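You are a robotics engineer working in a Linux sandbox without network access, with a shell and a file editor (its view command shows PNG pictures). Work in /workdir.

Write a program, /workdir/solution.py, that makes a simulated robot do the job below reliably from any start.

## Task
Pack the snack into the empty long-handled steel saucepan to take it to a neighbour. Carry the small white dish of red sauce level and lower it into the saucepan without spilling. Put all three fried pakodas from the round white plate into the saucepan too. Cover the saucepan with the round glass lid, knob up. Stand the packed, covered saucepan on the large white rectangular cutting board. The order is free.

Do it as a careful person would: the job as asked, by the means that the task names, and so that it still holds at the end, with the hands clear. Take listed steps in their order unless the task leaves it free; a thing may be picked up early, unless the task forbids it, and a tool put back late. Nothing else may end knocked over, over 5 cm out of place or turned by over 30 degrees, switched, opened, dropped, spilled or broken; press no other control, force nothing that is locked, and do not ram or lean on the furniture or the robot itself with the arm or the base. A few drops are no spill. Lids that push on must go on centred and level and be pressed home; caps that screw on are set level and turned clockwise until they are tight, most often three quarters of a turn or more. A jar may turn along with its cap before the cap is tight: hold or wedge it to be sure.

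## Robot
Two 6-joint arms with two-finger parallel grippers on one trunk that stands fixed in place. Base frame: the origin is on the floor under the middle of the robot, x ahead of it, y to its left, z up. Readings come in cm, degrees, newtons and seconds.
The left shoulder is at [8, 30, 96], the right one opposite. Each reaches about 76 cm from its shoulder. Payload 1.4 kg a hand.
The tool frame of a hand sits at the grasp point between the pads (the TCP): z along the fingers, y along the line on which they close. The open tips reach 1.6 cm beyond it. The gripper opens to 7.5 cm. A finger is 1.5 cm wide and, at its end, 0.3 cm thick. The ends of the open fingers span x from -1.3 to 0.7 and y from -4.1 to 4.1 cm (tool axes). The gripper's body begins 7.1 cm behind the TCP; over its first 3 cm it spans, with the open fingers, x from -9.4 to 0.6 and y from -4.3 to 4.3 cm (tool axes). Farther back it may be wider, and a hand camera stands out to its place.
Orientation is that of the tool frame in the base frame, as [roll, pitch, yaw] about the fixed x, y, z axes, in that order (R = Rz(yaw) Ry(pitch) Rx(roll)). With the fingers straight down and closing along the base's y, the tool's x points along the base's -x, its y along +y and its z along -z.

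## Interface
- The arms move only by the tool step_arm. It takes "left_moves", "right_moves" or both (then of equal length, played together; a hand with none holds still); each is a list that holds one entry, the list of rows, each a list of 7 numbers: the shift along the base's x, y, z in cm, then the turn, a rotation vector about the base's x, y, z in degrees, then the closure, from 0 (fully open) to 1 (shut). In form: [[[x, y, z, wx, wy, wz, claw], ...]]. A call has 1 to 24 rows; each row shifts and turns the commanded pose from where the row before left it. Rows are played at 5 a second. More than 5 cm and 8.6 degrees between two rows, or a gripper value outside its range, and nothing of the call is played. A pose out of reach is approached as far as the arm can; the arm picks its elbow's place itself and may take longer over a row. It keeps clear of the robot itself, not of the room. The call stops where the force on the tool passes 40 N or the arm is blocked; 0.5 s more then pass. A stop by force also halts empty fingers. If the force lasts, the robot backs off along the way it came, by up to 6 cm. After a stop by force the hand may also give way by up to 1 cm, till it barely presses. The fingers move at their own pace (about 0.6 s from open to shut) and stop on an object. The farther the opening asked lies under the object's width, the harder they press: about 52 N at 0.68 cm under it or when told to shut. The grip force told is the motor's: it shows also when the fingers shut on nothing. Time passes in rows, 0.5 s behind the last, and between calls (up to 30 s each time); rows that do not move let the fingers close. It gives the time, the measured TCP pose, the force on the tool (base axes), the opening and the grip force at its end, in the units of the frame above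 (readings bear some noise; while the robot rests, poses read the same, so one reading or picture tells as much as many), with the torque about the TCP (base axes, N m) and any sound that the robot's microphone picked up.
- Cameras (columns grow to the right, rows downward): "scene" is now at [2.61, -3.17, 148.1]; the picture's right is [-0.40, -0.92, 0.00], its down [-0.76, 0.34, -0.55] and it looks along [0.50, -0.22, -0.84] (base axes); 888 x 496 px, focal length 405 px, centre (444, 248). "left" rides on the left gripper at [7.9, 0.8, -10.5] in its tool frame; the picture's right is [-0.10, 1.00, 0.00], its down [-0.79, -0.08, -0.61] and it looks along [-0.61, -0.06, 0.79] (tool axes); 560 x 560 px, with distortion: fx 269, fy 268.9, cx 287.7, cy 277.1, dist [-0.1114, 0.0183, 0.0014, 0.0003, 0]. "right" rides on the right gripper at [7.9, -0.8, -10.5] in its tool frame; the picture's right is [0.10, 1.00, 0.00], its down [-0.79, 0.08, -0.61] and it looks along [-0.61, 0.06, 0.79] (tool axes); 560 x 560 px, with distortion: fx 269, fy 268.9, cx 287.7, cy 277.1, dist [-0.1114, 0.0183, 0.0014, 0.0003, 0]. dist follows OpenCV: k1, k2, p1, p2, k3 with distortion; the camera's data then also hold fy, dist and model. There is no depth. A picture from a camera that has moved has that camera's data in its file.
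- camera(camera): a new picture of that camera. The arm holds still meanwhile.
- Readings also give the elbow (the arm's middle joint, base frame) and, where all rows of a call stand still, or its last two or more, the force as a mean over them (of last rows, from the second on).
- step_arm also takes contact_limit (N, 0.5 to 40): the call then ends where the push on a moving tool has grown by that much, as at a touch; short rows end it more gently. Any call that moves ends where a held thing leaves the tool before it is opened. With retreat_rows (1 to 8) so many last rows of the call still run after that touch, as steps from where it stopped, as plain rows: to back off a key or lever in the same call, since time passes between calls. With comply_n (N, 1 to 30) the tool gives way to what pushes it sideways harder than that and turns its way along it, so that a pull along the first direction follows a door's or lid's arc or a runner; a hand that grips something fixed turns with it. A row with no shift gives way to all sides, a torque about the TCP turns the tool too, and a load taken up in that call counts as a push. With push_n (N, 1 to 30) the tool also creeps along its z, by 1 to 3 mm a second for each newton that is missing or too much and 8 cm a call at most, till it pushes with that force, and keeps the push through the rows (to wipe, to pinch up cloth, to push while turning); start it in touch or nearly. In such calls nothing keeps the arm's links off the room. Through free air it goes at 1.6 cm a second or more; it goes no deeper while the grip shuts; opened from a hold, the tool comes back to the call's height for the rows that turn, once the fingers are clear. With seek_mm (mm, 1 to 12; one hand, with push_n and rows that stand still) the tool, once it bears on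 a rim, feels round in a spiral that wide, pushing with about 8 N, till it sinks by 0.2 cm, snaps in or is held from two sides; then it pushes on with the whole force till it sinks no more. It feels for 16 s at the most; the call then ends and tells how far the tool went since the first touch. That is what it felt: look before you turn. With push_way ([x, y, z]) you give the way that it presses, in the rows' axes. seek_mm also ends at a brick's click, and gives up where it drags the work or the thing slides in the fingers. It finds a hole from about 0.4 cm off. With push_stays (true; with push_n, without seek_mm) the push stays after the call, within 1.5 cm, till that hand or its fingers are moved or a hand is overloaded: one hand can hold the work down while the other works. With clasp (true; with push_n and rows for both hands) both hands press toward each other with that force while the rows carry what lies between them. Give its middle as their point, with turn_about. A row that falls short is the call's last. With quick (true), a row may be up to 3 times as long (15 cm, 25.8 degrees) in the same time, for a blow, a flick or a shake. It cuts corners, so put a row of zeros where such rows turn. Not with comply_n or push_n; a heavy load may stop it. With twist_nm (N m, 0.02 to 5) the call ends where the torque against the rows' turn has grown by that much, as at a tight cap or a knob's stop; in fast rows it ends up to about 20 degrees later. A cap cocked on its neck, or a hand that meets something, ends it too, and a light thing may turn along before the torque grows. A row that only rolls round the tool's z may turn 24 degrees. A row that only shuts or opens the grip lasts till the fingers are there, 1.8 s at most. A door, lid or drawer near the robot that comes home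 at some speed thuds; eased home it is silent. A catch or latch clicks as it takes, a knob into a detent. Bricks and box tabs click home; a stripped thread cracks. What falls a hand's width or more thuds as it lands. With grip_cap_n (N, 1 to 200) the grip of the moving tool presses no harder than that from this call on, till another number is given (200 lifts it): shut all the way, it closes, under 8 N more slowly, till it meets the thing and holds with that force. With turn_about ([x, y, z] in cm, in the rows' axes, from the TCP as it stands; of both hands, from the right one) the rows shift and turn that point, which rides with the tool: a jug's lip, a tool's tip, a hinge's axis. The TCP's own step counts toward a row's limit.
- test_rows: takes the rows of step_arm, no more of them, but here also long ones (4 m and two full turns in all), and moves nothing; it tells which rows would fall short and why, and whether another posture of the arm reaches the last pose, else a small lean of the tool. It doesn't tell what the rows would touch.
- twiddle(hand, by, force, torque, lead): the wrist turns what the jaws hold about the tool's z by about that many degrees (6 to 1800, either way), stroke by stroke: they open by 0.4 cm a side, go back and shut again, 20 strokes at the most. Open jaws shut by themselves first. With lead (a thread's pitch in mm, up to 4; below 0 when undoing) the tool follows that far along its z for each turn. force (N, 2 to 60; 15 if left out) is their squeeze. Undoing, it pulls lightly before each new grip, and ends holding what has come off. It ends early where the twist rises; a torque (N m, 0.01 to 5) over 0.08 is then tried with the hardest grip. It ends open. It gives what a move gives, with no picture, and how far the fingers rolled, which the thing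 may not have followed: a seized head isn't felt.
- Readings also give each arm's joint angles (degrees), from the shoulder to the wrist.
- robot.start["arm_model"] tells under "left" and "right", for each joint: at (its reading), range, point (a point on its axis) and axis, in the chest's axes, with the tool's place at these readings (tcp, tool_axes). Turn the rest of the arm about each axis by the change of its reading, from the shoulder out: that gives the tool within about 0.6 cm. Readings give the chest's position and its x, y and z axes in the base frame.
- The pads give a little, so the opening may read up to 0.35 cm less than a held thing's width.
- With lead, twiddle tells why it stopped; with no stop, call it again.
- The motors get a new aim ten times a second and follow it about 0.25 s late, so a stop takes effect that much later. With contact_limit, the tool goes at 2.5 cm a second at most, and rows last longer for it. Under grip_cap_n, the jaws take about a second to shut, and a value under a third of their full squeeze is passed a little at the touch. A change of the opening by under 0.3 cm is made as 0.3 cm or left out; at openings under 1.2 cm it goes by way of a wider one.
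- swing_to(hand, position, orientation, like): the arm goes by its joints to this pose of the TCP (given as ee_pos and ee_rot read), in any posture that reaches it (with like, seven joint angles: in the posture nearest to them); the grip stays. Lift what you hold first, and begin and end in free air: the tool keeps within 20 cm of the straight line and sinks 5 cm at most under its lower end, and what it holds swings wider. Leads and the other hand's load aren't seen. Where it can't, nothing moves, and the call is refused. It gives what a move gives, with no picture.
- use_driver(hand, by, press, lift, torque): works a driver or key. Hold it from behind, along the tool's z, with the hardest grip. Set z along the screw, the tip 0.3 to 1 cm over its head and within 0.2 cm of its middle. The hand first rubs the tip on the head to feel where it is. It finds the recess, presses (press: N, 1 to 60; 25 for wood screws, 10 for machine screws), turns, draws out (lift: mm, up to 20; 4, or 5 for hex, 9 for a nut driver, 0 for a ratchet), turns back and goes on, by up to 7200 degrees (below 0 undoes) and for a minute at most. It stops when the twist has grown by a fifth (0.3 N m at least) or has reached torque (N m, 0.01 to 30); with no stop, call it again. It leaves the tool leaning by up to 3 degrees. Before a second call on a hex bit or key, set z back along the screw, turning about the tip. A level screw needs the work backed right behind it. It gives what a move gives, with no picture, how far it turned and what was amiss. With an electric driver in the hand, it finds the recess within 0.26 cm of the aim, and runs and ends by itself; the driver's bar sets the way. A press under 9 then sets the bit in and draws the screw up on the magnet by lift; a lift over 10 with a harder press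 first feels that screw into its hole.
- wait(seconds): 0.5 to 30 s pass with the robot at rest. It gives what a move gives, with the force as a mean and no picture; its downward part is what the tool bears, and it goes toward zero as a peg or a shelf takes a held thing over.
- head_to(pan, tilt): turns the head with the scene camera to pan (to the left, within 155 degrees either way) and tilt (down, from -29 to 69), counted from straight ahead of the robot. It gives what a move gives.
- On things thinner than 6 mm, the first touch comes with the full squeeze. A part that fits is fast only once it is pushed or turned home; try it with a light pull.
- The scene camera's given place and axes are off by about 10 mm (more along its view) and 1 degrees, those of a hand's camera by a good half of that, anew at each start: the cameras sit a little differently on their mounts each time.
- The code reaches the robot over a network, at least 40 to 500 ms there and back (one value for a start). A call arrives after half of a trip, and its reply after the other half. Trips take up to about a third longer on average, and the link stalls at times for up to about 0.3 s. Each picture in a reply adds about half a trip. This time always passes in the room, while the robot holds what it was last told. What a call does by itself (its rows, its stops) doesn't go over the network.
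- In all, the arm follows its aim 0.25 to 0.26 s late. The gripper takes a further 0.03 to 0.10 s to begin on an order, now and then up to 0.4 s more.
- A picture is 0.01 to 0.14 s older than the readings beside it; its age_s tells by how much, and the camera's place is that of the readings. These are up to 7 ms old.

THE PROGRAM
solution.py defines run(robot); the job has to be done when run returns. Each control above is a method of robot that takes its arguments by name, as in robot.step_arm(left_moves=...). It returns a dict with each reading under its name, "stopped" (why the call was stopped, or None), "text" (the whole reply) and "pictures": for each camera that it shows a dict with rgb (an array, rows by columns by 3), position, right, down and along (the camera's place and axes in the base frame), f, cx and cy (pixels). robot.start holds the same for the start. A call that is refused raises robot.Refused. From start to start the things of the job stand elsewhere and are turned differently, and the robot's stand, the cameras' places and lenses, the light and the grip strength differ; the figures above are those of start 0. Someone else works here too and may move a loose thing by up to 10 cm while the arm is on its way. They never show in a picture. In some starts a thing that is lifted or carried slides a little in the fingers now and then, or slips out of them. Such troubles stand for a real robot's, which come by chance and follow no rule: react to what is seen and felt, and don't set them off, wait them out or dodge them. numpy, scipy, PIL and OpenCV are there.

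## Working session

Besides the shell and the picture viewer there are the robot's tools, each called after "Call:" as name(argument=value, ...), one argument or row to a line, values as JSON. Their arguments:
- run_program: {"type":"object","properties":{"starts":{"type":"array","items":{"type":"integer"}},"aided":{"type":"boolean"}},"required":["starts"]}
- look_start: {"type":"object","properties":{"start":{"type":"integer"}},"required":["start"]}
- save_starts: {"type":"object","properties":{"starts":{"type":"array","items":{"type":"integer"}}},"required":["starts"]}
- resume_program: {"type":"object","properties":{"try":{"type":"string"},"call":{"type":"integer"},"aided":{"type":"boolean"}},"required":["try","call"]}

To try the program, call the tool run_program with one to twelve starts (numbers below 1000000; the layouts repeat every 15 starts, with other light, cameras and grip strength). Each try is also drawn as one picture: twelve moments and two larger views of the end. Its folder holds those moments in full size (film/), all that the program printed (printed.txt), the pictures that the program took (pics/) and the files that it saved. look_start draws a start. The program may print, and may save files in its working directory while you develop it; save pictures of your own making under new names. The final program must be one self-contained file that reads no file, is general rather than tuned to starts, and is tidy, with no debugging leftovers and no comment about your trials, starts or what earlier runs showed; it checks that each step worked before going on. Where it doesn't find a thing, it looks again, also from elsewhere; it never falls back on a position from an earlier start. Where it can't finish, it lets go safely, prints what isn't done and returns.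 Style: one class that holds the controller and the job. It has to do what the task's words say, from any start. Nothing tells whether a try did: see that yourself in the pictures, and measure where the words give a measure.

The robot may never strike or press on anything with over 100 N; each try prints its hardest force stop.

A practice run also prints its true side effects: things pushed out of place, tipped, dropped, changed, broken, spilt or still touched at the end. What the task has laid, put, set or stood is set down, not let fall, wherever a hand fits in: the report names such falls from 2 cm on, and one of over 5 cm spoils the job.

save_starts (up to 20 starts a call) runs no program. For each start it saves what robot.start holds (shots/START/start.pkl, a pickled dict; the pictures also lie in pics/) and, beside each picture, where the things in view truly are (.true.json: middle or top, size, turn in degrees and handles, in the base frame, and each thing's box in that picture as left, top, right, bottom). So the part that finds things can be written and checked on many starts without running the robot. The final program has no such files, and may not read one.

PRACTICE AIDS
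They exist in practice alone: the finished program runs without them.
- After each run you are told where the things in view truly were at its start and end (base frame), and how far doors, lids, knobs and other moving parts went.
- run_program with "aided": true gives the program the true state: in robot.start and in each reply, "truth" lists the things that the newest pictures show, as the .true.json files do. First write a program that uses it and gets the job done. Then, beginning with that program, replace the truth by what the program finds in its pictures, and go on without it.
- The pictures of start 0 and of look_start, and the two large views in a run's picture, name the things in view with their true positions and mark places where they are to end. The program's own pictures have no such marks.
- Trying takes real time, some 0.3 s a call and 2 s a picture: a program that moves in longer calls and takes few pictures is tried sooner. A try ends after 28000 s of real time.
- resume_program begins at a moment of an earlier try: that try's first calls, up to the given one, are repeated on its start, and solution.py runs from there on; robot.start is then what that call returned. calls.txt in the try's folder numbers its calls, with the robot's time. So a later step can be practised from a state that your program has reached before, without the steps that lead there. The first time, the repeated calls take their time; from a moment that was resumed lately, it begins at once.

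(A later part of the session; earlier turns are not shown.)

```bash
cd /workdir; cat dev/p1a_geom.py
```

```text
"""Pack the sauce dish and the pakodas into the saucepan, stand it on the board and cover it.

Lengths are in cm and angles in radians unless a name or a comment says otherwise.
"""
from types import SimpleNamespace

import cv2
import numpy as np
from scipy.fft import fft2, ifft2, next_fast_len
from scipy.ndimage import gaussian_filter1d, map_coordinates, maximum_filter
from scipy.optimize import least_squares
from scipy.spatial.transform import Rotation

HANDS = ("left", "right")
SIDE = {"left": 1, "right": -1}
JOINTS = [0, 1, 3, 4, 5, 6]
UP = np.array([0.0, 0.0, 1.0])
DOWNWARD = np.diag([-1.0, 1.0, -1.0])
DEG = np.pi / 180

# Radius of each round thing's rim and the rim's height over its foot.
RIMS = {"pan": (8.92, 9.55), "dish": (4.27, 2.95), "plate": (9.96, 1.9), "lid": (9.0, 1.0), "board": (13.0, 1.1)}
DISH_INSIDE, SAUCE_RADIUS, SAUCE_DEPTH = 3.86, 3.57, 1.15
COUNTER_HEIGHT = 87.0
BOARD_SIZE = np.array([26.0, 38.0])
PAN_INSIDE, PAN_FLOOR, HANDLE_END, HANDLE_DROP = 8.0, 0.35, 25.5, 0.8
PLATE_FLOOR = 0.6
PAKODA_RADIUS, PAKODA_MIDDLE = 1.7, 1.25
BATTER = 0.12
PAKODA_IN_HAND = np.array([-0.45, 0.0, 0.5])
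KNOB_OVER_RIM, LID_ON_PAN = 4.1, 8.6

# How a wall is pinched: its radius at the fingertips, their depth under the rim, the depth at
# which the inner finger bears, and the wall's outward lean.
PINCHES = {"dish": SimpleNamespace(radius=3.9, depth=1.0, bearing=0.1, flare=10 * DEG),
           "pan": SimpleNamespace(radius=8.1, depth=3.0, bearing=0.8, flare=11 * DEG)}
# For each grip: the opening and the height of the approach, the squeeze (N), the openings at
# which the thing counts as held, how far the jaws open to let go, and the way per row of a carry.
GRIPS = {"dish": SimpleNamespace(gap=2.2, height=2.8, force=60, widths=(0.1, 0.9), parting=1.3, pace=1.3, room=1.0),
         "pan": SimpleNamespace(gap=4.0, height=4.6, force=60, widths=(0.4, 1.4), parting=2.6, pace=1.3, room=2.5),
         "lid": SimpleNamespace(gap=7.0, height=3.0, force=60, widths=(3.3, 4.5), parting=2.8, pace=2.0, room=1.0),
         "pakoda": SimpleNamespace(gap=5.4, height=3.5, force=5, widths=(1.9, 4.4), parting=0.8, pace=2.5)}
HOVER, PACKING_DISTANCE = 2.3, 48.0
TURNS = np.arange(-120, 121, 8) * DEG

# Sections through a finger: tool z, tool x of its slanted edge, and its thickness.
FINGER = np.array([[1.6, -0.9, 0.3], [0, -2.4, 0.65], [-1.8, -4.1, 1.3], [-2.8, -5.3, 1.7],
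                   [-3.6, -6.6, 2.05], [-4.6, -9.4, 2.45], [-6.4, -9.4, 2.7]])
FINGERTIP = np.array([0.7, 0.0, 1.6])
# Corners of the left hand's fingers in the tool frame with the jaws shut, and the way each
# moves as they open: the two tips, the two outer heels and the end of the rack.
FINGER_CORNERS = np.array([[0.65, 0.17, 1.6], [0.65, -0.17, 1.6], [0.41, 2.53, -6.6],
                           [0.73, -2.39, -6.08], [0.64, -3.39, -6.36]])
FINGER_SIDES = np.array([1, -1, 1, -1, 1])

# Layout of the estimated state: joint offsets, the head camera's error, the counter's height,
# the places of the things, and the part of a hand's pose error that is new in every picture.
STATE = {"left": np.arange(0, 6), "right": np.arange(6, 12), "scene": np.arange(12, 18),
         "counter": np.arange(18, 19), "pan": np.arange(19, 21), "dish": np.arange(21, 23),
         "plate": np.arange(23, 25), "lid": np.arange(25, 27), "play": np.arange(27, 33),
         "board": np.arange(33, 36)}
STATE_SIZE = 36
PLAY = np.array([0.15, 0.15, 0.2, 0.5 * DEG, 0.5 * DEG, 0.3 * DEG])


class Setback(Exception):
    """A step went wrong in a way that may be put right by looking again and repeating it."""


def needed(plan, name):
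    if plan is None:
        raise Setback(f"there is no way to carry the {name} to its place")
    return plan


# ---------------------------------------------------------------------------- geometry

def grid(*ranges):
    return [part.ravel() for part in np.meshgrid(*ranges, indexing="ij")]


def degrees(first, last, step):
    return np.arange(first, last + step / 2, step) * DEG


def turn(vectors):
    """Rotation matrices of rotation vectors."""
    vectors = np.asarray(vectors, float)
    if vectors.ndim == 1:
        return cv2.Rodrigues(vectors)[0]
    return Rotation.from_rotvec(vectors.reshape(-1, 3)).as_matrix().reshape(vectors.shape + (3,))


def turns(axes, *angles):
    """Rotation matrices of turns about these axes, each carried along by the turns before it."""
    angles = np.stack(np.broadcast_arrays(*angles), -1)
    return Rotation.from_euler(axes, angles.reshape(-1, 3)).as_matrix().reshape(angles.shape + (3,))


def turn_between(start, end):
    """Rotation vectors, in base axes, that take orientations to others."""
    change = end @ np.swapaxes(start, -1, -2)
    return Rotation.from_matrix(change.reshape(-1, 3, 3)).as_rotvec().reshape(change.shape[:-1])


def nearest_rotation(matrix):
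    u, _, vt = np.linalg.svd(np.asarray(matrix, float))
    return u @ vt


def heading(angle):
    return np.stack([np.cos(angle), np.sin(angle), np.zeros(np.shape(angle))], -1)


def bearing(vector):
    return np.arctan2(vector[..., 1], vector[..., 0])


def wrap(angle):
    return (angle + np.pi) % (2 * np.pi) - np.pi


def flat(vector):
    return np.hypot(vector[..., 0], vector[..., 1])


def length(vector):
    return np.linalg.norm(vector, axis=-1)


def at_height(point, z):
    return np.array([point[0], point[1], z])


def placed(points, position, rot):
    """Points of a body at one pose or at many."""
    return position[..., None, :] + points @ np.swapaxes(rot, -1, -2)


def leaning(azimuth, tilt, roll=0.0):
    """Tool orientation: fingers down, rolled about the vertical, then leaned toward an azimuth."""
    return turns("ZYZ", azimuth, -tilt, roll) @ DOWNWARD


def carried(position, rot, start, end, angle):
    """The tool pose after what it holds has gone from one place to another, turning about the vertical."""
    spin = turns("ZYZ", angle, 0, 0)
    return end + (spin @ (position - start)[..., None])[..., 0], spin @ rot


def between(positions, rots, steps):
    """Poses along paths that run straight from key pose to key pose."""
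    if steps == 1 or positions.shape[1] == 1:
        return positions, rots
    shares = np.arange(steps)[:, None] / steps
    inner = positions[:, :-1, None] + shares * np.diff(positions, axis=1)[:, :, None]
    turned = turn(shares * turn_between(rots[:, :-1], rots[:, 1:])[:, :, None]) @ rots[:, :-1, None]
    return (np.hstack([inner.reshape(len(rots), -1, 3), positions[:, -1:]]),
            np.hstack([turned.reshape(len(rots), -1, 3, 3), rots[:, -1:]]))


def straight_rows(start, end, pace):
    """Rows of shifts and turns (degrees) from one pose to another, slower at both ends."""
    way = np.r_[end[0] - start[0], turn_between(start[1], end[1]) / DEG]
    count = max(length(way[:3]) / pace, length(way[3:]) / min(3.5 * pace, 8.0))
    speeds = np.ones(1) if count < 0.7 else np.r_[0.4, np.ones(int(np.ceil(count - 0.8))), 0.4]
    return list(np.outer(speeds / speeds.sum(), way)) if count > 0.02 else []


def circle(radius, count=72):
    return radius * heading(np.linspace(0, 2 * np.pi, count, endpoint=False))


def pinch_pose(name, rim, azimuth, side, tilt):
    """The tool pose that pinches the left (side 1) or right (-1) wall of a vessel, with the
    fingers flat on the wall and leaning toward an azimuth."""
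    pinch = PINCHES[name]
    rise, width = pinch.depth - pinch.bearing, FINGERTIP[0] - FINGER[0, 1]
    front = np.minimum(rise / np.tan(tilt),
                       width * np.cos(tilt) + (rise - width * np.sin(tilt)) * np.tan(43 * DEG - tilt))
    ahead = np.asarray((rise * np.tan(tilt) - front) / 2)[..., None] * heading(azimuth)
    rot = turns("ZXY", azimuth, -side * pinch.flare, -tilt) @ DOWNWARD
    return rim + pinch.radius * heading(azimuth + side * np.pi / 2) + ahead - pinch.depth * UP - rot @ FINGERTIP, rot


# ---------------------------------------------------------------------------- arms

def read_arm(model, chest):
    axes = np.array(model["axis"], float)[JOINTS]
    axes /= length(axes)[:, None]
    points = np.array(model["point"])[JOINTS] + chest
    tcp, tool = np.array(model["tcp"]) + chest, nearest_rotation(np.array(model["tool_axes"]).T)
    wrist = points[5] + axes[5] * ((points[4] - points[5]) @ axes[5])
    return SimpleNamespace(at=np.array(model["at"])[JOINTS] * DEG, limits=np.array(model["range"])[JOINTS] * DEG,
                           points=points, axes=axes, tcp=tcp, tool=tool, wrist=(tcp - wrist) @ tool,
                           links=length(np.diff([*points[1:4], wrist], axis=0)))


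def forward(arm, joints):
    """Tool position, tool orientation, Jacobian and the joints' places at these joint angles."""
    rot, shift, axes, points = np.eye(3), np.zeros(3), [], []
    for axis, point, angle in zip(arm.axes, arm.points, joints - arm.at):
        axes.append(rot @ axis)
        points.append(rot @ point + shift)
        rot = rot @ turn(axis * angle)
        shift = points[-1] - rot @ point
    tcp = rot @ arm.tcp + shift
    return tcp, rot @ arm.tool, np.hstack([np.cross(axes, tcp - np.array(points)), axes]).T, points


def inverse(arm, position, rot, joints):
    """Joint angles nearest to a tool pose, and by how much they miss it."""
    scale = np.array([1, 1, 1, 20, 20, 20.0])
    for _ in range(40):
        tcp, tool, jacobian, _ = forward(arm, joints)
        miss = scale * np.r_[position - tcp, turn_between(tool, rot)]
        if length(miss) < 0.01:
            break
        jacobian = jacobian * scale[:, None]
        step = np.linalg.solve(jacobian.T @ jacobian + np.eye(6), jacobian.T @ miss)
        moved = np.clip(joints + step * min(1, 0.5 / np.abs(step).max()), *arm.limits.T)
        if np.abs(moved - joints).max() < 1e-4:
            break
        joints = moved
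    return joints, length(miss)


def posture(arm, position, rot):
    """For tool poses: the distance from shoulder to wrist, and the wrist's pitch, yaw and roll."""
    upper, fore, short = arm.links
    wrist = position - rot @ arm.wrist - arm.points[0]
    out = heading(bearing(wrist))
    along = rot[..., 2]
    lean = np.arctan2((along * out).sum(-1), -along[..., 2])
    shoulder = arm.points[1] - arm.points[0]
    ahead = flat(wrist) - flat(shoulder) - short * np.sin(lean)
    above = wrist[..., 2] - shoulder[2] + short * np.cos(lean)
    span = np.hypot(ahead, above)
    slope = np.arctan2(above, ahead) - np.arccos(np.clip((fore ** 2 + span ** 2 - upper ** 2) / (2 * fore * span), -1, 1))
    across = out * np.cos(lean)[..., None] + UP * np.sin(lean)[..., None]
    return (span, slope - lean, np.arcsin(np.clip(np.cross(out, along)[..., 2], -1, 1)),
            np.arccos(np.clip(-(rot[..., 0] * across).sum(-1), -1, 1)))


def reach_to_spare(arm, offsets, position, rot):
    """How far tool poses lie inside the range in which the arm moves steadily, with the elbow
    well bent and the wrist off its stops; 5 degrees at the wrist count as a centimetre."""
    upper, fore, _ = arm.links
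    span, pitch, yaw, roll = posture(arm, position, rot)
    known_span, known_pitch = posture(arm, arm.tcp, arm.tool)[:2]
    known_bend = np.arccos((known_span ** 2 - upper ** 2 - fore ** 2) / (2 * upper * fore))
    least_bend = max(known_bend - arm.at[2] + offsets[2] + 37 * DEG, 16 * DEG)
    longest = np.sqrt(upper ** 2 + fore ** 2 + 2 * upper * fore * np.cos(least_bend))
    pitch = pitch - known_pitch + arm.at[3] - offsets[3]
    wrist = np.min([arm.limits[3, 1] - np.abs(pitch), 75 * DEG - np.abs(yaw), arm.limits[5, 1] - 3 * DEG - roll], axis=0)
    return np.min([longest - span, span - 24, wrist / (5 * DEG) - 1], axis=0)


# ---------------------------------------------------------------------------- clearance

def spaced(first, last, spacing):
    return np.linspace(first, last, int(np.ceil(abs(last - first) / spacing)) + 1)


def hand_points(gap, mount, spacing):
    """Points on the outside of the fingers, the gripper's body and its camera, in the tool frame."""
    points = []
    for z in np.r_[spaced(1.6, -4.6, spacing), -6.4]:
        edge, thick = (np.interp(-z, -FINGER[:, 0], FINGER[:, k]) for k in (1, 2))
        for x in spaced(FINGERTIP[0], edge, spacing):
            y = gap / 2 + (thick if z < -4.5 else np.interp(x, [edge, edge / 2], [min(thick, 0.6), thick]))
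            points += [[x, y, z], [x, -y, z]]
    points += [[x, y, -7.1] for x in spaced(-9.4, 0.6, spacing) for y in (-4.3, 4.3)]
    points += [[x, y, z] for x, z in ((-9.4, -6.4), (0.6, -7.1), (-1.3, -16)) for y in spaced(-4.3, 4.3, spacing)]
    points += [[x, 0, -11.5] for x in spaced(-1, 7, spacing)]
    camera = np.stack(grid([-1.3, 0, 1.3], [-1.3, 1.3], [0, -1.3, -2.6]), 1) @ mount.axes + mount.position
    return np.vstack([points, camera])


def fingertip_rise(points, rots, margin):
    """How much higher than usual a hand must be at a pakoda to keep a margin over the floor."""
    return np.maximum(margin - PAKODA_MIDDLE - ((points - PAKODA_IN_HAND) @ rots[:, 2].T).min(axis=0), 0)


def thing_points(name, handle=0.0):
    """Points on the outside of a thing, from the middle of its rim or, for a pakoda, from its own."""
    if name == "pakoda":
        return np.vstack([circle(PAKODA_RADIUS, 12), -PAKODA_MIDDLE * UP])
    radius, height = RIMS[name]
    points = np.vstack([circle(radius, 24), circle(2.3 if name == "dish" else 8.2, 24) - height * UP])
    if name == "pan":
        points = np.vstack([points, np.outer(spaced(11, HANDLE_END, 2), heading(handle)) - 1.5 * UP])
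    return points


def upright(middle, radius, top, hollow=-np.inf, end=None):
    """An obstacle that stands on the counter: a disc, a ring, or a bar from its middle to an end."""
    return SimpleNamespace(middle=middle[:2], radius=radius, top=top, hollow=hollow,
                           run=None if end is None else (end - middle)[:2])


def clearance(points, obstacles, enough=3.5):
    """The least distance of a body's points from the obstacles; negative where they overlap."""
    def radial(x, y):
        x, y = x - float(thing.middle[0]), y - float(thing.middle[1])
        if thing.run is not None:
            run_x, run_y = map(float, thing.run)
            share = np.clip((x * run_x + y * run_y) / (run_x ** 2 + run_y ** 2), 0, 1)
            x, y = x - share * run_x, y - share * run_y
        return np.sqrt(x * x + y * y)

    x, y, z = np.moveaxis(points.reshape(-1, *points.shape[-2:]), 2, 0).astype(np.float32, order="C")
    middle_x, middle_y, lowest = x.mean(axis=1), y.mean(axis=1), z.min(axis=1)
    size = np.sqrt((x - middle_x[:, None]) ** 2 + (y - middle_y[:, None]) ** 2).max(axis=1)
    least = np.full(len(x), enough)
    for thing in obstacles:
        near = np.maximum(radial(middle_x, middle_y) - size - thing.radius, lowest - thing.top) < least
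        if near.any():
            away, over = radial(x[near], y[near]), z[near] - float(thing.top)
            aside = np.maximum(thing.hollow - away, away - thing.radius)
            distance = np.sqrt(np.maximum(aside, 0) ** 2 + np.maximum(over, 0) ** 2) + np.minimum(np.maximum(aside, over), 0)
            least[near] = np.minimum(least[near], distance.min(axis=1))
    return least.reshape(points.shape[:-2])
```

```bash
cd /workdir; cat dev/p1c_pics.py
```

```text
# ---------------------------------------------------------------------------- pictures

def read_picture(picture):
    """A picture with its camera's data, and images in which the sauce and the batter stand out bright."""
    rgb = cv2.GaussianBlur(picture["rgb"].astype(np.float32), (0, 0), 0.8)
    grey = rgb.mean(axis=2)
    white = np.percentile(grey, 98)
    cast = np.median(rgb[(grey > 0.7 * white) & (grey <= 0.95 * white)], axis=0)
    red, green, blue = np.moveaxis(rgb * cast.mean() / cast, 2, 0)
    sauce = 150 * np.maximum(red - green - np.maximum(green - blue, 0), 0) / (red + 40)
    batter = (np.minimum(red, green) - blue - np.maximum(red - 1.25 * green, 0)) / (green + 40)
    return SimpleNamespace(rgb=picture["rgb"], grey=grey, white=white, hidden=np.zeros(grey.shape, bool),
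                           coloured={"dish": sauce, "pakoda": batter},
                           position=np.array(picture["position"], float),
                           axes=nearest_rotation([picture[k] for k in ("right", "down", "along")]),
                           focal=np.array([picture["f"], picture.get("fy", picture["f"])], float),
                           centre=np.array([picture["cx"], picture["cy"]], float),
                           lens=np.array(picture.get("dist", np.zeros(5)), float))


def to_pixels(view, points):
    """Pixels of points given in the camera's own axes."""
    depth = np.maximum(points[..., 2], 1e-2)
    x, y = points[..., 0] / depth, points[..., 1] / depth
    k1, k2, p1, p2, k3 = view.lens
    r2 = np.minimum(x * x + y * y, 4.0)
    gain = 1 + r2 * (k1 + r2 * (k2 + r2 * k3))
    return view.centre + view.focal * np.stack([x * gain + 2 * p1 * x * y + p2 * (r2 + 2 * x * x),
                                                y * gain + 2 * p2 * x * y + p1 * (r2 + 2 * y * y)], -1)


def project(view, points):
    return to_pixels(view, (points - view.position) @ view.axes.T)


def visible(view, pixels):
    size = np.array(view.grey.shape[::-1])
    index = np.clip(pixels, 0, size - 1).round().astype(int)
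    inside = ((pixels > 2) & (pixels < size - 3)).all(axis=-1)
    return inside & ~view.hidden[index[..., 1], index[..., 0]]


def sample(image, pixels):
    return map_coordinates(image, [pixels[..., 1], pixels[..., 0]], order=1, mode="nearest")


def plan_view(view, name, middle, half, cell):
    """A thing's image as seen from straight above, on the level plane through a point."""
    count = next_fast_len(int(2 * half / cell))
    steps = (np.arange(count) - count / 2) * cell
    points = middle + np.stack(np.meshgrid(steps, steps, [0.0], indexing="ij"), -1)[:, :, 0]
    pixels = project(view, points)
    image = cv2.remap(view.coloured.get(name, view.grey), np.clip(pixels, -9, 2000).astype(np.float32), None,
                      cv2.INTER_LINEAR, borderMode=cv2.BORDER_REPLICATE)
    return SimpleNamespace(points=points, image=image, cell=cell, seen=visible(view, pixels))


def silhouette(name, eye, yaw=0.0):
    """The anticlockwise outline of a thing seen from a point, both relative to the middle of its rim.
    For the dish it is the outline of the sauce, as far as the rim leaves that in view."""
    if name == "board":
        sides = heading(yaw + np.repeat(np.arange(4), 18) * np.pi / 2)
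        out, along = np.repeat(np.tile([BOARD_SIZE, BOARD_SIZE[::-1]], (2, 1)), 18, axis=0).T[..., None] / 2
        points = sides * out + np.cross(UP, sides) * (along - 2) * np.tile(np.linspace(-1, 1, 18), 4)[:, None]
        return points - RIMS[name][1] * UP * (((eye - points) * sides).sum(axis=1) > 0)[:, None]
    if name == "dish":
        points = circle(SAUCE_RADIUS) - SAUCE_DEPTH * UP
        points = points + (eye - points) * SAUCE_DEPTH / (max(eye[2], 0.5) + SAUCE_DEPTH)
        return points * np.minimum(1, DISH_INSIDE / flat(points))[:, None]
    return circle(RIMS[name][0])


def outline_responses(plan, outlines):
    """For each outline, how well the edges of a plan view run along it when it lies at each cell."""
    down, across = np.gradient(cv2.GaussianBlur(plan.image, (0, 0), 0.25 / plan.cell), plan.cell)
    spectrum = fft2((down + 1j * across) ** 2 * plan.seen / (down ** 2 + across ** 2 + 20 ** 2))
    responses = []
    for outline in outlines:
        normals = -np.exp(2j * bearing(np.roll(outline, -1, axis=0) - np.roll(outline, 1, axis=0)))
        kernel = np.zeros(spectrum.shape, np.complex64)
        np.add.at(kernel, tuple(np.round(outline[:, :2] / plan.cell).astype(int).T), normals / len(outline))
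        responses.append(ifft2(spectrum * fft2(kernel).conj()).real)
    return np.array(responses)


def peaks(response, spacing, least):
    """The cells of a response's local maxima, the highest first."""
    cells = np.argwhere((response == maximum_filter(response, spacing)) & (response > least))
    return [tuple(cell) for cell in cells[np.argsort(-response[tuple(cells.T)])]]


def find_edges(view, name, pixels, units, span):
    """For each point of an outline: its outward normal, as long as its unit, the offset of the
    nearby edge from bright to dark along it, whether that edge is clear, and whether the place
    is in view. Before something white, steel may be the darker side."""
    tangent = np.roll(pixels, -1, axis=0) - np.roll(pixels, 1, axis=0)
    normal = np.stack([-tangent[:, 1], tangent[:, 0]], 1) * (units / (flat(tangent) + 1e-9))[:, None]
    offsets = np.arange(-span, span + 0.01, 0.5)
    line = pixels[:, None] + offsets[:, None] * normal[:, None]
    image = view.coloured.get(name, view.grey)
    step = sample(image, line - 0.75 * normal[:, None]) - sample(image, line + 0.75 * normal[:, None])
    if name in ("pan", "lid"):
        beyond = np.min([sample(image, line + out * normal[:, None]) for out in (1.5, 4, 7)], axis=0)
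        step = np.where(beyond > 0.62 * view.white, np.abs(step), step)
    best = (step * (1 - 0.3 * (offsets / span) ** 2)).argmax(axis=1)
    inner = np.clip(best, 1, len(offsets) - 2)
    before, at, after = (step[np.arange(len(pixels)), inner + k] for k in (-1, 0, 1))
    offset = offsets[inner] + 0.25 * np.clip((before - after) / (before - 2 * at + after - 1e-9), -2, 2)
    in_view = visible(view, line).all(axis=1)
    return normal, offset, in_view & (at > 5) & (best == inner), in_view


def fit_outline(view, name, outline, guess, mean, cov, free, spans):
    """Fit the free values of a state with a Gaussian prior, so that outline(state), a closed row
    of points in camera axes, lies on the picture's edges. Offsets count in pixels or, close to
    the camera, in larger units."""
    state = guess.copy()
    for span in spans:
        points = outline(state)
        pixels, units = to_pixels(view, points), np.clip(20 / length(points), 1, 2.5)
        normal, offset, clear, in_view = find_edges(view, name, pixels, units, span)
        slopes = np.zeros((len(pixels), len(state)))
        for k in free:
            nudged = state.copy()
            nudged[k] += 1e-4
            slopes[:, k] = ((to_pixels(view, outline(nudged)) - pixels) * normal).sum(axis=1) / units ** 2 / 1e-4
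        rest, prior = offset, np.linalg.inv(cov)
        for scale in (span / 2, span / 3, span / 4, span / 5):
            weight = clear / (1 + (rest / scale) ** 2) ** 2 / max(1.0, span / 3) ** 2
            information = prior + slopes.T @ (weight[:, None] * slopes)
            step = np.linalg.solve(information, slopes.T @ (weight * offset) + prior @ (mean - state))
            rest = offset - slopes @ step
        state = state + step
    on_edge = clear & (np.abs(rest) < 1.2)
    return SimpleNamespace(state=state, cov=np.linalg.inv(information), support=on_edge.mean(),
                           match=on_edge.sum() / max(in_view.sum(), 1))


def looks_like(view, name, rim):
    """Whether what lies inside a rim at this place looks like the thing of that name."""
    def inside(image, *shares, rise=0.0):
        pixels = project(view, rim + rise * UP + np.vstack([circle(RIMS[name][0] * share, 36) for share in shares]))
        pixels = pixels[visible(view, pixels)]
        return sample(image, pixels) if len(pixels) > 10 else np.array([np.nan])

    if name == "dish":
        return np.percentile(inside(view.coloured[name], 0.2, 0.4, 0.6), 70) > 35
    if name == "lid":
        return np.median(inside(view.grey, 0.05, 0.1, rise=KNOB_OVER_RIM)) < 0.45 * view.white
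    low, middle = np.percentile(inside(view.grey, 0.45, 0.6, 0.75, 0.82), [20, 50]) / view.white
    if name == "pan":
        return low < 0.7 and middle > 0.2 and np.percentile(inside(view.coloured["pakoda"], 0.3, 0.6, 0.8), 70) < 2 * BATTER
    return low > 0.6


def handle_scores(view, rim):
    """For each whole degree round the saucepan, how clearly a pair of edges runs outward there."""
    angles, radii = degrees(0, 359, 1), np.linspace(11.5, HANDLE_END - 1.5, 24)[:, None, None]
    offsets = np.arange(0.4, 1.9, 0.25)[:, None, None, None]
    edges = []
    for side in (-1, 1):
        aside = offsets * heading(angles + side * np.pi / 2)
        pixels = project(view, rim - HANDLE_DROP * UP + radii * heading(angles) + aside)
        grey, seen = sample(view.grey, pixels), visible(view, pixels)
        step = (grey[2:] - grey[:-2]) * (seen[2:] & seen[:-2])
        step = np.abs(np.median(step.reshape(-1, 3, 8, 360), axis=2)).max(axis=0)
        edges.append(step / (step + 15))
    return gaussian_filter1d(np.minimum(*edges).mean(axis=0), 1.5, mode="wrap")


def find_pakodas(view, middle, radius):
    """The middles of the pakodas that lie within a radius of a point, at that point's height."""
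    plan = plan_view(view, "pakoda", middle, radius + 4, 0.15)
    batter = ((plan.image > BATTER) & plan.seen).astype(np.float32)
    batter = cv2.morphologyEx(batter, cv2.MORPH_CLOSE, np.ones((5, 5)))
    response = cv2.GaussianBlur(batter, (0, 0), 0.9 / plan.cell) * (flat(plan.points - middle) < radius + 1)
    found = []
    for cell in peaks(response, int(2.4 / plan.cell), 0.5):
        if flat(plan.points[cell] - middle) < radius and all(flat(plan.points[cell] - other) > 2.4 for other in found):
            found.append(plan.points[cell])
    return found


def gripper_outline(view):
    """The dark gripper against a bright background: its mask and its contour."""
    large = cv2.resize(view.rgb.max(axis=2).astype(np.float32), None, fx=4, fy=4, interpolation=cv2.INTER_CUBIC)
    dark = cv2.morphologyEx((large < 100).astype(np.uint8), cv2.MORPH_OPEN, np.ones((7, 7)))
    labels = cv2.connectedComponents(dark)[1]
    body = (labels == labels[int(0.9 * len(labels)), labels.shape[1] // 2]).astype(np.uint8)
    contour = max(cv2.findContours(body, cv2.RETR_EXTERNAL, cv2.CHAIN_APPROX_NONE)[0], key=len)
    return body[2::4, 2::4], contour[:, 0] / 4 - 0.375


def fit_mount(view, side, gap, position, axes):
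    """The hand camera's true place and axes in the tool frame, from the corners of the fingers."""
    corners = (FINGER_CORNERS + np.outer(FINGER_SIDES, [0, gap / 2, 0])) * [1, side, 1]
    ways = np.array([[0, -1], [0, -1], [1, 0], [-1, 0], [-0.7, -0.7]]) * [side, 1]
    contour = gripper_outline(view)[1]

    def expected(x):
        return to_pixels(view, (corners - position - x[:3] @ axes) @ (turn(x[3:]) @ axes).T)

    x = np.zeros(6)
    for windows in ([45, 45, 70, 70, 0], [12, 12, 20, 20, 14]):
        found, weight = expected(x), np.zeros((5, 1))
        for k, window in enumerate(windows):
            near = contour[flat(contour - found[k]) < window]
            if len(near):
                reach = near @ ways[k]
                found[k], weight[k] = near[reach > reach.max() - 0.6].mean(axis=0), 2 if k < 2 else 1
        fit = least_squares(lambda x: np.r_[(weight * (expected(x) - found)).ravel(),
                                            x / [0.35, 0.35, 0.8, 0.007, 0.007, 0.007]], x, loss="soft_l1")
        x = fit.x
    good = weight.all() and np.sort(np.abs(fit.fun[:10]))[-3] < 1.5
    return SimpleNamespace(position=position + x[:3] @ axes, axes=turn(x[3:]) @ axes, good=good)
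```

```bash
cd /workdir; cat dev/p2_core.py
```

```text
class SnackPacker:
    """The controller of both arms and the job that they do."""

    def __init__(self, robot):
        self.robot = robot
        self.reading = robot.start
        chest = np.array(robot.start["chest position"], float)
        self.arm = {hand: read_arm(robot.start["arm_model"][hand], chest) for hand in HANDS}
        self.claw = dict.fromkeys(HANDS, 0.0)
        self.mount = {}
        self.base = dict.fromkeys(RIMS, 0.0)
        self.handle = 0.0
        self.loose, self.packed = [], []
        self.held = self.head = None
        self.way_out = dict.fromkeys(HANDS, ())
        self.state = np.zeros(STATE_SIZE)
        self.state[STATE["counter"]] = COUNTER_HEIGHT
        self.cov = np.eye(STATE_SIZE)
        self.forget("scene", [0.8, 0.8, 1.5, DEG, DEG, DEG])
        self.forget("counter", 0.5)
        for name in RIMS:
            self.forget(name, 30.0)
        for hand in HANDS:
            arm = self.arm[hand]
            working = inverse(arm, arm.points[1] + [46, 0, 0], leaning(0, 25 * DEG), arm.at)[0]
            shift = forward(arm, working)[2][:3] / 0.5
            self.cov[np.ix_(STATE[hand], STATE[hand])] = np.linalg.inv(np.eye(6) / (3.5 * DEG) ** 2 + shift.T @ shift)

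    # ------------------------------------------------------------------------ estimates

    def forget(self, name, spread):
        """Make a part of the state as uncertain as given, and independent of the rest."""
        index = STATE[name]
        self.cov[index, :] = self.cov[:, index] = 0
        self.cov[index, index] = np.square(spread)

    def known(self, name):
        return bool(self.cov[STATE[name][0], STATE[name][0]] < 10 ** 2)

    @property
    def counter(self):
        return self.state[STATE["counter"]][0]

    def rim(self, name, state=None):
        """The middle of a thing's rim."""
        state = self.state if state is None else state
        return np.r_[state[STATE[name][:2]], state[STATE["counter"]] + self.base[name] + RIMS[name][1]]

    @property
    def pan_floor(self):
        return self.counter + self.base["pan"] + PAN_FLOOR

    def place_of(self, name):
        """The middle of a thing's rim, or of the pakoda whose turn it is."""
        return self.loose[0] if name == "pakoda" else self.rim(name)

    def board_axes(self):
        """The directions of the board's depth, away from the robot, and of its width."""
        yaw = self.state[STATE["board"]][2]
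        return heading(yaw), heading(yaw + np.pi / 2)

    def on_board(self, points):
        """How far points lie inside the board's edges."""
        return (BOARD_SIZE / 2 - np.abs((points - self.rim("board")) @ np.array(self.board_axes()).T)).min(axis=-1)

    def in_pan(self, point):
        return bool(flat(point - self.rim("pan")) < PAN_INSIDE - 1)

    def support(self, name, place):
        """The height over the counter of what bears a thing at a place."""
        if name == "lid" and flat(place - self.rim("pan")) < 3:
            return self.base["pan"] + LID_ON_PAN
        if name in ("dish", "pakoda") and self.in_pan(place):
            return self.base["pan"] + PAN_FLOOR
        if name in ("dish", "pakoda") and flat(place - self.rim("plate")) < RIMS["plate"][0]:
            return self.base["plate"] + PLATE_FLOOR
        return RIMS["board"][1] if name != "board" and self.known("board") and self.on_board(place) > 0 else 0.0

    def pakoda_level(self, place):
        """The middle of a pakoda that lies at a place."""
        return at_height(place, self.counter + self.support("pakoda", place) + PAKODA_MIDDLE)

    def note_move(self, name, was, place, angle=0.0):
        """Bring the estimates up to date with the move of a thing and of what lies in it or on it."""
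        def borne(point):
            return name in ("pan", "plate") and flat(point - was) < RIMS[name][0] - 1

        def along(point):
            return carried(point, np.eye(3), was, place, angle)[0]

        if name == "pakoda":
            self.loose.pop(0)
            (self.packed if self.in_pan(place) else self.loose).append(self.pakoda_level(place))
            return
        self.state[STATE[name][:2]] = place[:2]
        self.base[name] = self.support(name, place)
        for other in ("dish", "lid"):
            if borne(self.rim(other)) and self.base[other] > 0:
                self.note_move(other, self.rim(other), along(self.rim(other)))
                self.forget(other, 0.6)
        for places in (self.loose, self.packed):
            places[:] = [self.pakoda_level(along(point)) if borne(point) else point for point in places]
        if name == "pan":
            self.handle = wrap(self.handle + angle)

    def joints(self, hand):
        return np.array(self.reading[hand + "_joint angles"])[JOINTS] * DEG

    def read_pose(self, hand):
        return (np.array(self.reading[hand + "_ee_pos"], float),
                Rotation.from_euler("xyz", self.reading[hand + "_ee_rot"], degrees=True).as_matrix())

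    def exact_joints(self, hand):
        """The joint readings, refined by the finer reading of the tool's pose."""
        return inverse(self.arm[hand], *self.read_pose(hand), self.joints(hand))[0]

    def pose(self, hand):
        """The tool's true pose as far as it is known."""
        return forward(self.arm[hand], self.exact_joints(hand) + self.state[STATE[hand]])[:2]

    def in_reach(self, points):
        """Whether points lie in the arms' reach and not among the things behind the board's middle."""
        behind = ((points - self.rim("board")) @ self.board_axes()[0] > 2) & (self.on_board(points) < -1)
        near = np.min([flat(points - arm.points[1]) for arm in self.arm.values()], axis=0) < 78
        return near & ~(behind & self.known("board"))

    def gap(self, hand):
        return self.reading[hand + "_finger_gap"]

    # ------------------------------------------------------------------------ seeing

    def picture(self, camera):
        view = read_picture(self.robot.camera(camera=camera)["pictures"][camera])
        view.camera, view.given = camera, (view.position, view.axes)
        if camera in self.mount:
            view.joints = self.exact_joints(camera)
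            view.hidden = self.gripper_mask(camera)
        if camera in self.mount or camera == "scene":
            self.forget("play", PLAY)
            self.state[STATE["play"]] = 0
            view.position, view.axes = self.camera_pose(view, self.state)
        hidden = np.zeros(view.grey.shape, np.uint8)
        for shape in self.own_shapes(camera):
            points = (shape - view.position) @ view.axes.T
            if points[:, 2].max() > 0.5:
                pixels = np.clip(to_pixels(view, points[points[:, 2] > 0.5]), -3000, 3000).astype(np.int32)
                cv2.fillConvexPoly(hidden, cv2.convexHull(pixels), 1)
        view.hidden = view.hidden | (cv2.dilate(hidden, np.ones((7, 7))) > 0)
        return view

    def own_shapes(self, camera):
        """Clouds of points round what the robot itself puts in a camera's way."""
        shapes = [placed(self.held.points, *self.pose(self.held.hand))] if self.held else []
        ball = np.vstack([circle(1, 8) @ np.roll(np.eye(3), k, axis=0) for k in range(3)])
        for hand in self.mount if camera == "scene" else ():
            tcp, tool, _, joints = forward(self.arm[hand], self.exact_joints(hand) + self.state[STATE[hand]])
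            body, lens = tcp + tool @ [-3, 0, -8], tcp + tool @ self.mount[hand].position
            links = [(joints[1], joints[2], 6), (joints[2], joints[3], 5), (joints[3], body, 5),
                     (body, tcp + tool @ [-1, 0, -2], 4), (tcp - 12 * tool[:, 2], lens, 1.8)]
            shapes += [np.vstack([start + radius * ball, end + radius * ball]) for start, end, radius in links]
        return shapes

    def camera_pose(self, view, state):
        error = state[STATE[view.camera]]
        if view.camera == "scene":
            position, axes = view.given
            return position + error[:3] @ axes, turn(error[3:]) @ axes
        tcp, tool = forward(self.arm[view.camera], view.joints + error)[:2]
        play, mount = state[STATE["play"]], self.mount[view.camera]
        tool = turn(play[3:]) @ tool
        return tcp + play[:3] + tool @ mount.position, mount.axes @ tool.T

    def gripper_mask(self, hand):
        """The pixels that the hand's own gripper hides at its present opening."""
        masks = self.mount[hand].masks
        nearest = min(masks, key=lambda gap: abs(gap - self.gap(hand)))
        width = 5 + 2 * int(12 * abs(nearest - self.gap(hand)))
        return cv2.dilate(masks[nearest], np.ones((5, width))) > 0

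    def calibrate_mount(self, hand):
        """Fit the hand camera's mount to a picture of the open fingers; tell whether it fits well."""
        view = self.picture(hand)
        tcp, tool = self.read_pose(hand)
        position, axes = view.given
        mount = fit_mount(view, SIDE[hand], self.gap(hand), (position - tcp) @ tool, axes @ tool)
        mount.masks = {self.gap(hand): gripper_outline(view)[0]}
        mount.view = view
        view.hidden = cv2.dilate(mount.masks[self.gap(hand)], np.ones((15, 15))) > 0
        self.mount[hand] = mount
        return mount.good

    def candidates(self, view, name, near, within):
        """Values of a thing's state at which its outline shows in a picture, the best first."""
        middle, cell = at_height(near, self.rim(name)[2]), 0.5 if name == "board" else 0.25
        if name == "board":
            shapes = [(silhouette(name, np.zeros(3), yaw), [yaw]) for yaw in degrees(-85, 90, 5)]
        else:
            middle -= SAUCE_DEPTH * UP * (name == "dish")
            radius = SAUCE_RADIUS - 0.2 if name == "dish" else RIMS[name][0]
            shapes = [(circle(radius * scale, 144), []) for scale in (0.92, 0.96, 1.0, 1.04, 1.08)]
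        plan = plan_view(view, name, middle, within + flat(shapes[-1][0]).max() + 2, cell)
        responses = outline_responses(plan, [outline for outline, _ in shapes])
        response = responses.max(axis=0) * (flat(plan.points - middle) < within) * (self.in_reach(plan.points) | (name == "board"))
        return [np.r_[plan.points[cell][:2], shapes[responses[:, cell[0], cell[1]].argmax()][1]]
                for cell in peaks(response, int(2 / plan.cell), 0.08)[:40] if looks_like(view, name, plan.points[cell])]

    def outline(self, view, name, state):
        """A thing's outline in a camera's axes, if the state is as given."""
        position, axes = self.camera_pose(view, state)
        eye = position - self.rim(name, state)
        return (silhouette(name, eye, *state[STATE[name][2:]]) - eye) @ axes.T

    def fit_thing(self, view, name, guess, mean, cov, spans=None):
        spans = spans or ((6, 4, 3, 2) if view.camera == "scene" else (12, 8, 5, 3, 3))
        free = np.r_[STATE[view.camera], STATE["counter"], STATE[name], STATE["play"][:6 * (view.camera in HANDS)]]
        return fit_outline(view, name, lambda state: self.outline(view, name, state), guess, mean, cov, free, spans)

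    def search(self, view, name, near, within):
        """The best fit of a thing's outline anywhere near a place in a picture, or None."""
        index = STATE[name]
        loose = self.cov.copy()
        loose[index, :] = loose[:, index] = 0
        loose[index, index] = 100.0

        def fit_from(place):
            guess = self.state.copy()
            guess[index] = place
            return self.fit_thing(view, name, guess, guess, loose)

        def good(fit):
            position, axes = self.camera_pose(view, fit.state)
            fitted = SimpleNamespace(**{**vars(view), "position": position, "axes": axes})
            return fit.support > 0.4 and fit.match > 0.58 and looks_like(fitted, name, self.rim(name, fit.state))

        fits = [fit_from(place) for place in self.candidates(view, name, near, within)[:4]]
        best = max(fits, key=lambda fit: fit.support, default=None)
        if best and best.match < 0.8:
            fits += [fit_from(best.state[index] + np.pad(nudge[:2], (0, len(index) - 2))) for nudge in circle(0.8, 5)]
        return max(filter(good, fits), key=lambda fit: fit.support, default=None)

    def sight(self, view, name, near=None, within=13.0):
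        """Find a thing in a picture and update all estimates with it. At the place where the
        thing was, a part of its outline will do; elsewhere most of it has to show.

        Gives the middle of its rim as it lies relative to that camera, or None if it isn't seen.
        """
        index, was = STATE[name], self.rim(name)
        cov = self.cov.copy()
        cov[index[:2], index[:2]] += 0.1 ** 2
        fit, moved = self.fit_thing(view, name, self.state, self.state, cov), False
        if not self.known(name) or fit.match < 0.8 or fit.support < 0.5:
            other = self.search(view, name, was if near is None else near, within)
            if other and not (self.known(name) and other.support < fit.support + 0.1 and fit.match > 0.6):
                jump = other.state[index] - self.state[index]
                moved = flat(jump) > 3 or jump @ np.linalg.solve((other.cov + cov)[np.ix_(index, index)], jump) > 3 * len(index)
                fit = other if moved else self.fit_thing(view, name, other.state, self.state, cov, (3, 3))
            elif not self.known(name) or fit.support < 0.11 or fit.match < max(0.45, 0.9 - 1.5 * fit.support):
                return None
            elif fit.support < 0.33 or fit.match < 0.55:
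                return was
        self.state, self.cov = fit.state, fit.cov
        if moved:
            self.note_move(name, was, self.rim(name))
        view.position, view.axes = self.camera_pose(view, self.state)
        return self.as_felt(view, self.rim(name))

    def as_felt(self, view, point):
        """Where to send the tool for a point seen in a picture: the hand's play is taken out."""
        if view.camera == "scene":
            return point
        state = self.state.copy()
        state[STATE["play"]] = 0
        position, axes = self.camera_pose(view, state)
        return position + (view.axes @ (point - view.position)) @ axes

    def in_view(self, view, eyes, axes, points):
        """Which points a camera shows from one pose or from many, with the saucepan's wall in the way."""
        rays = points - eyes[..., None, :]
        seen = visible(view, to_pixels(view, rays @ np.swapaxes(axes, -1, -2)))
        pan = self.rim("pan")
        to_rim = np.clip((points[:, 2] + 0.5 - pan[2]) / np.minimum(rays[..., 2], -0.1), 0, 1)[..., None]
        inside = [flat(points - share * to_rim * rays - pan) < 8.4 for share in np.linspace(0, 1, 5)]
        return seen & (np.all(inside, axis=0) | ~np.any(inside, axis=0))

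    def see_pakodas(self, view, known, middle, radius):
        """The pakodas that a picture shows round a point, and those known ones that it can't show."""
        found = [self.as_felt(view, place) for place in find_pakodas(view, middle, radius)]
        return found + [place for place in known if all(flat(place - other) > 2.5 for other in found) and
                        (flat(place - middle) > radius or
                         not self.in_view(view, view.position, view.axes, place + circle(1.3, 6)).all())]

    def find(self, view, name):
        """Where a picture shows a thing, at or near the place where it was; None if it doesn't."""
        if name != "pakoda":
            return self.sight(view, name)
        was = self.loose[0]
        found = self.see_pakodas(view, [], was, 3.0)
        if not found:
            return None
        self.loose[0] = min(found, key=lambda place: flat(place - was))
        return self.loose[0]

    def sight_all(self, view, first):
        """Find one thing in a picture, then the others that it shows well; gives the place of the first."""
        place = self.find(view, first)
        for name in RIMS:
            outline = self.rim(name) + silhouette(name, view.position - self.rim(name))
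            if name != first and self.in_view(view, view.position, view.axes, outline).mean() > 0.75 \
                    and not (self.held and self.held.name == name) and length(view.position - self.rim(name)) < 45:
                self.sight(view, name, within=2.5)
        return place
```

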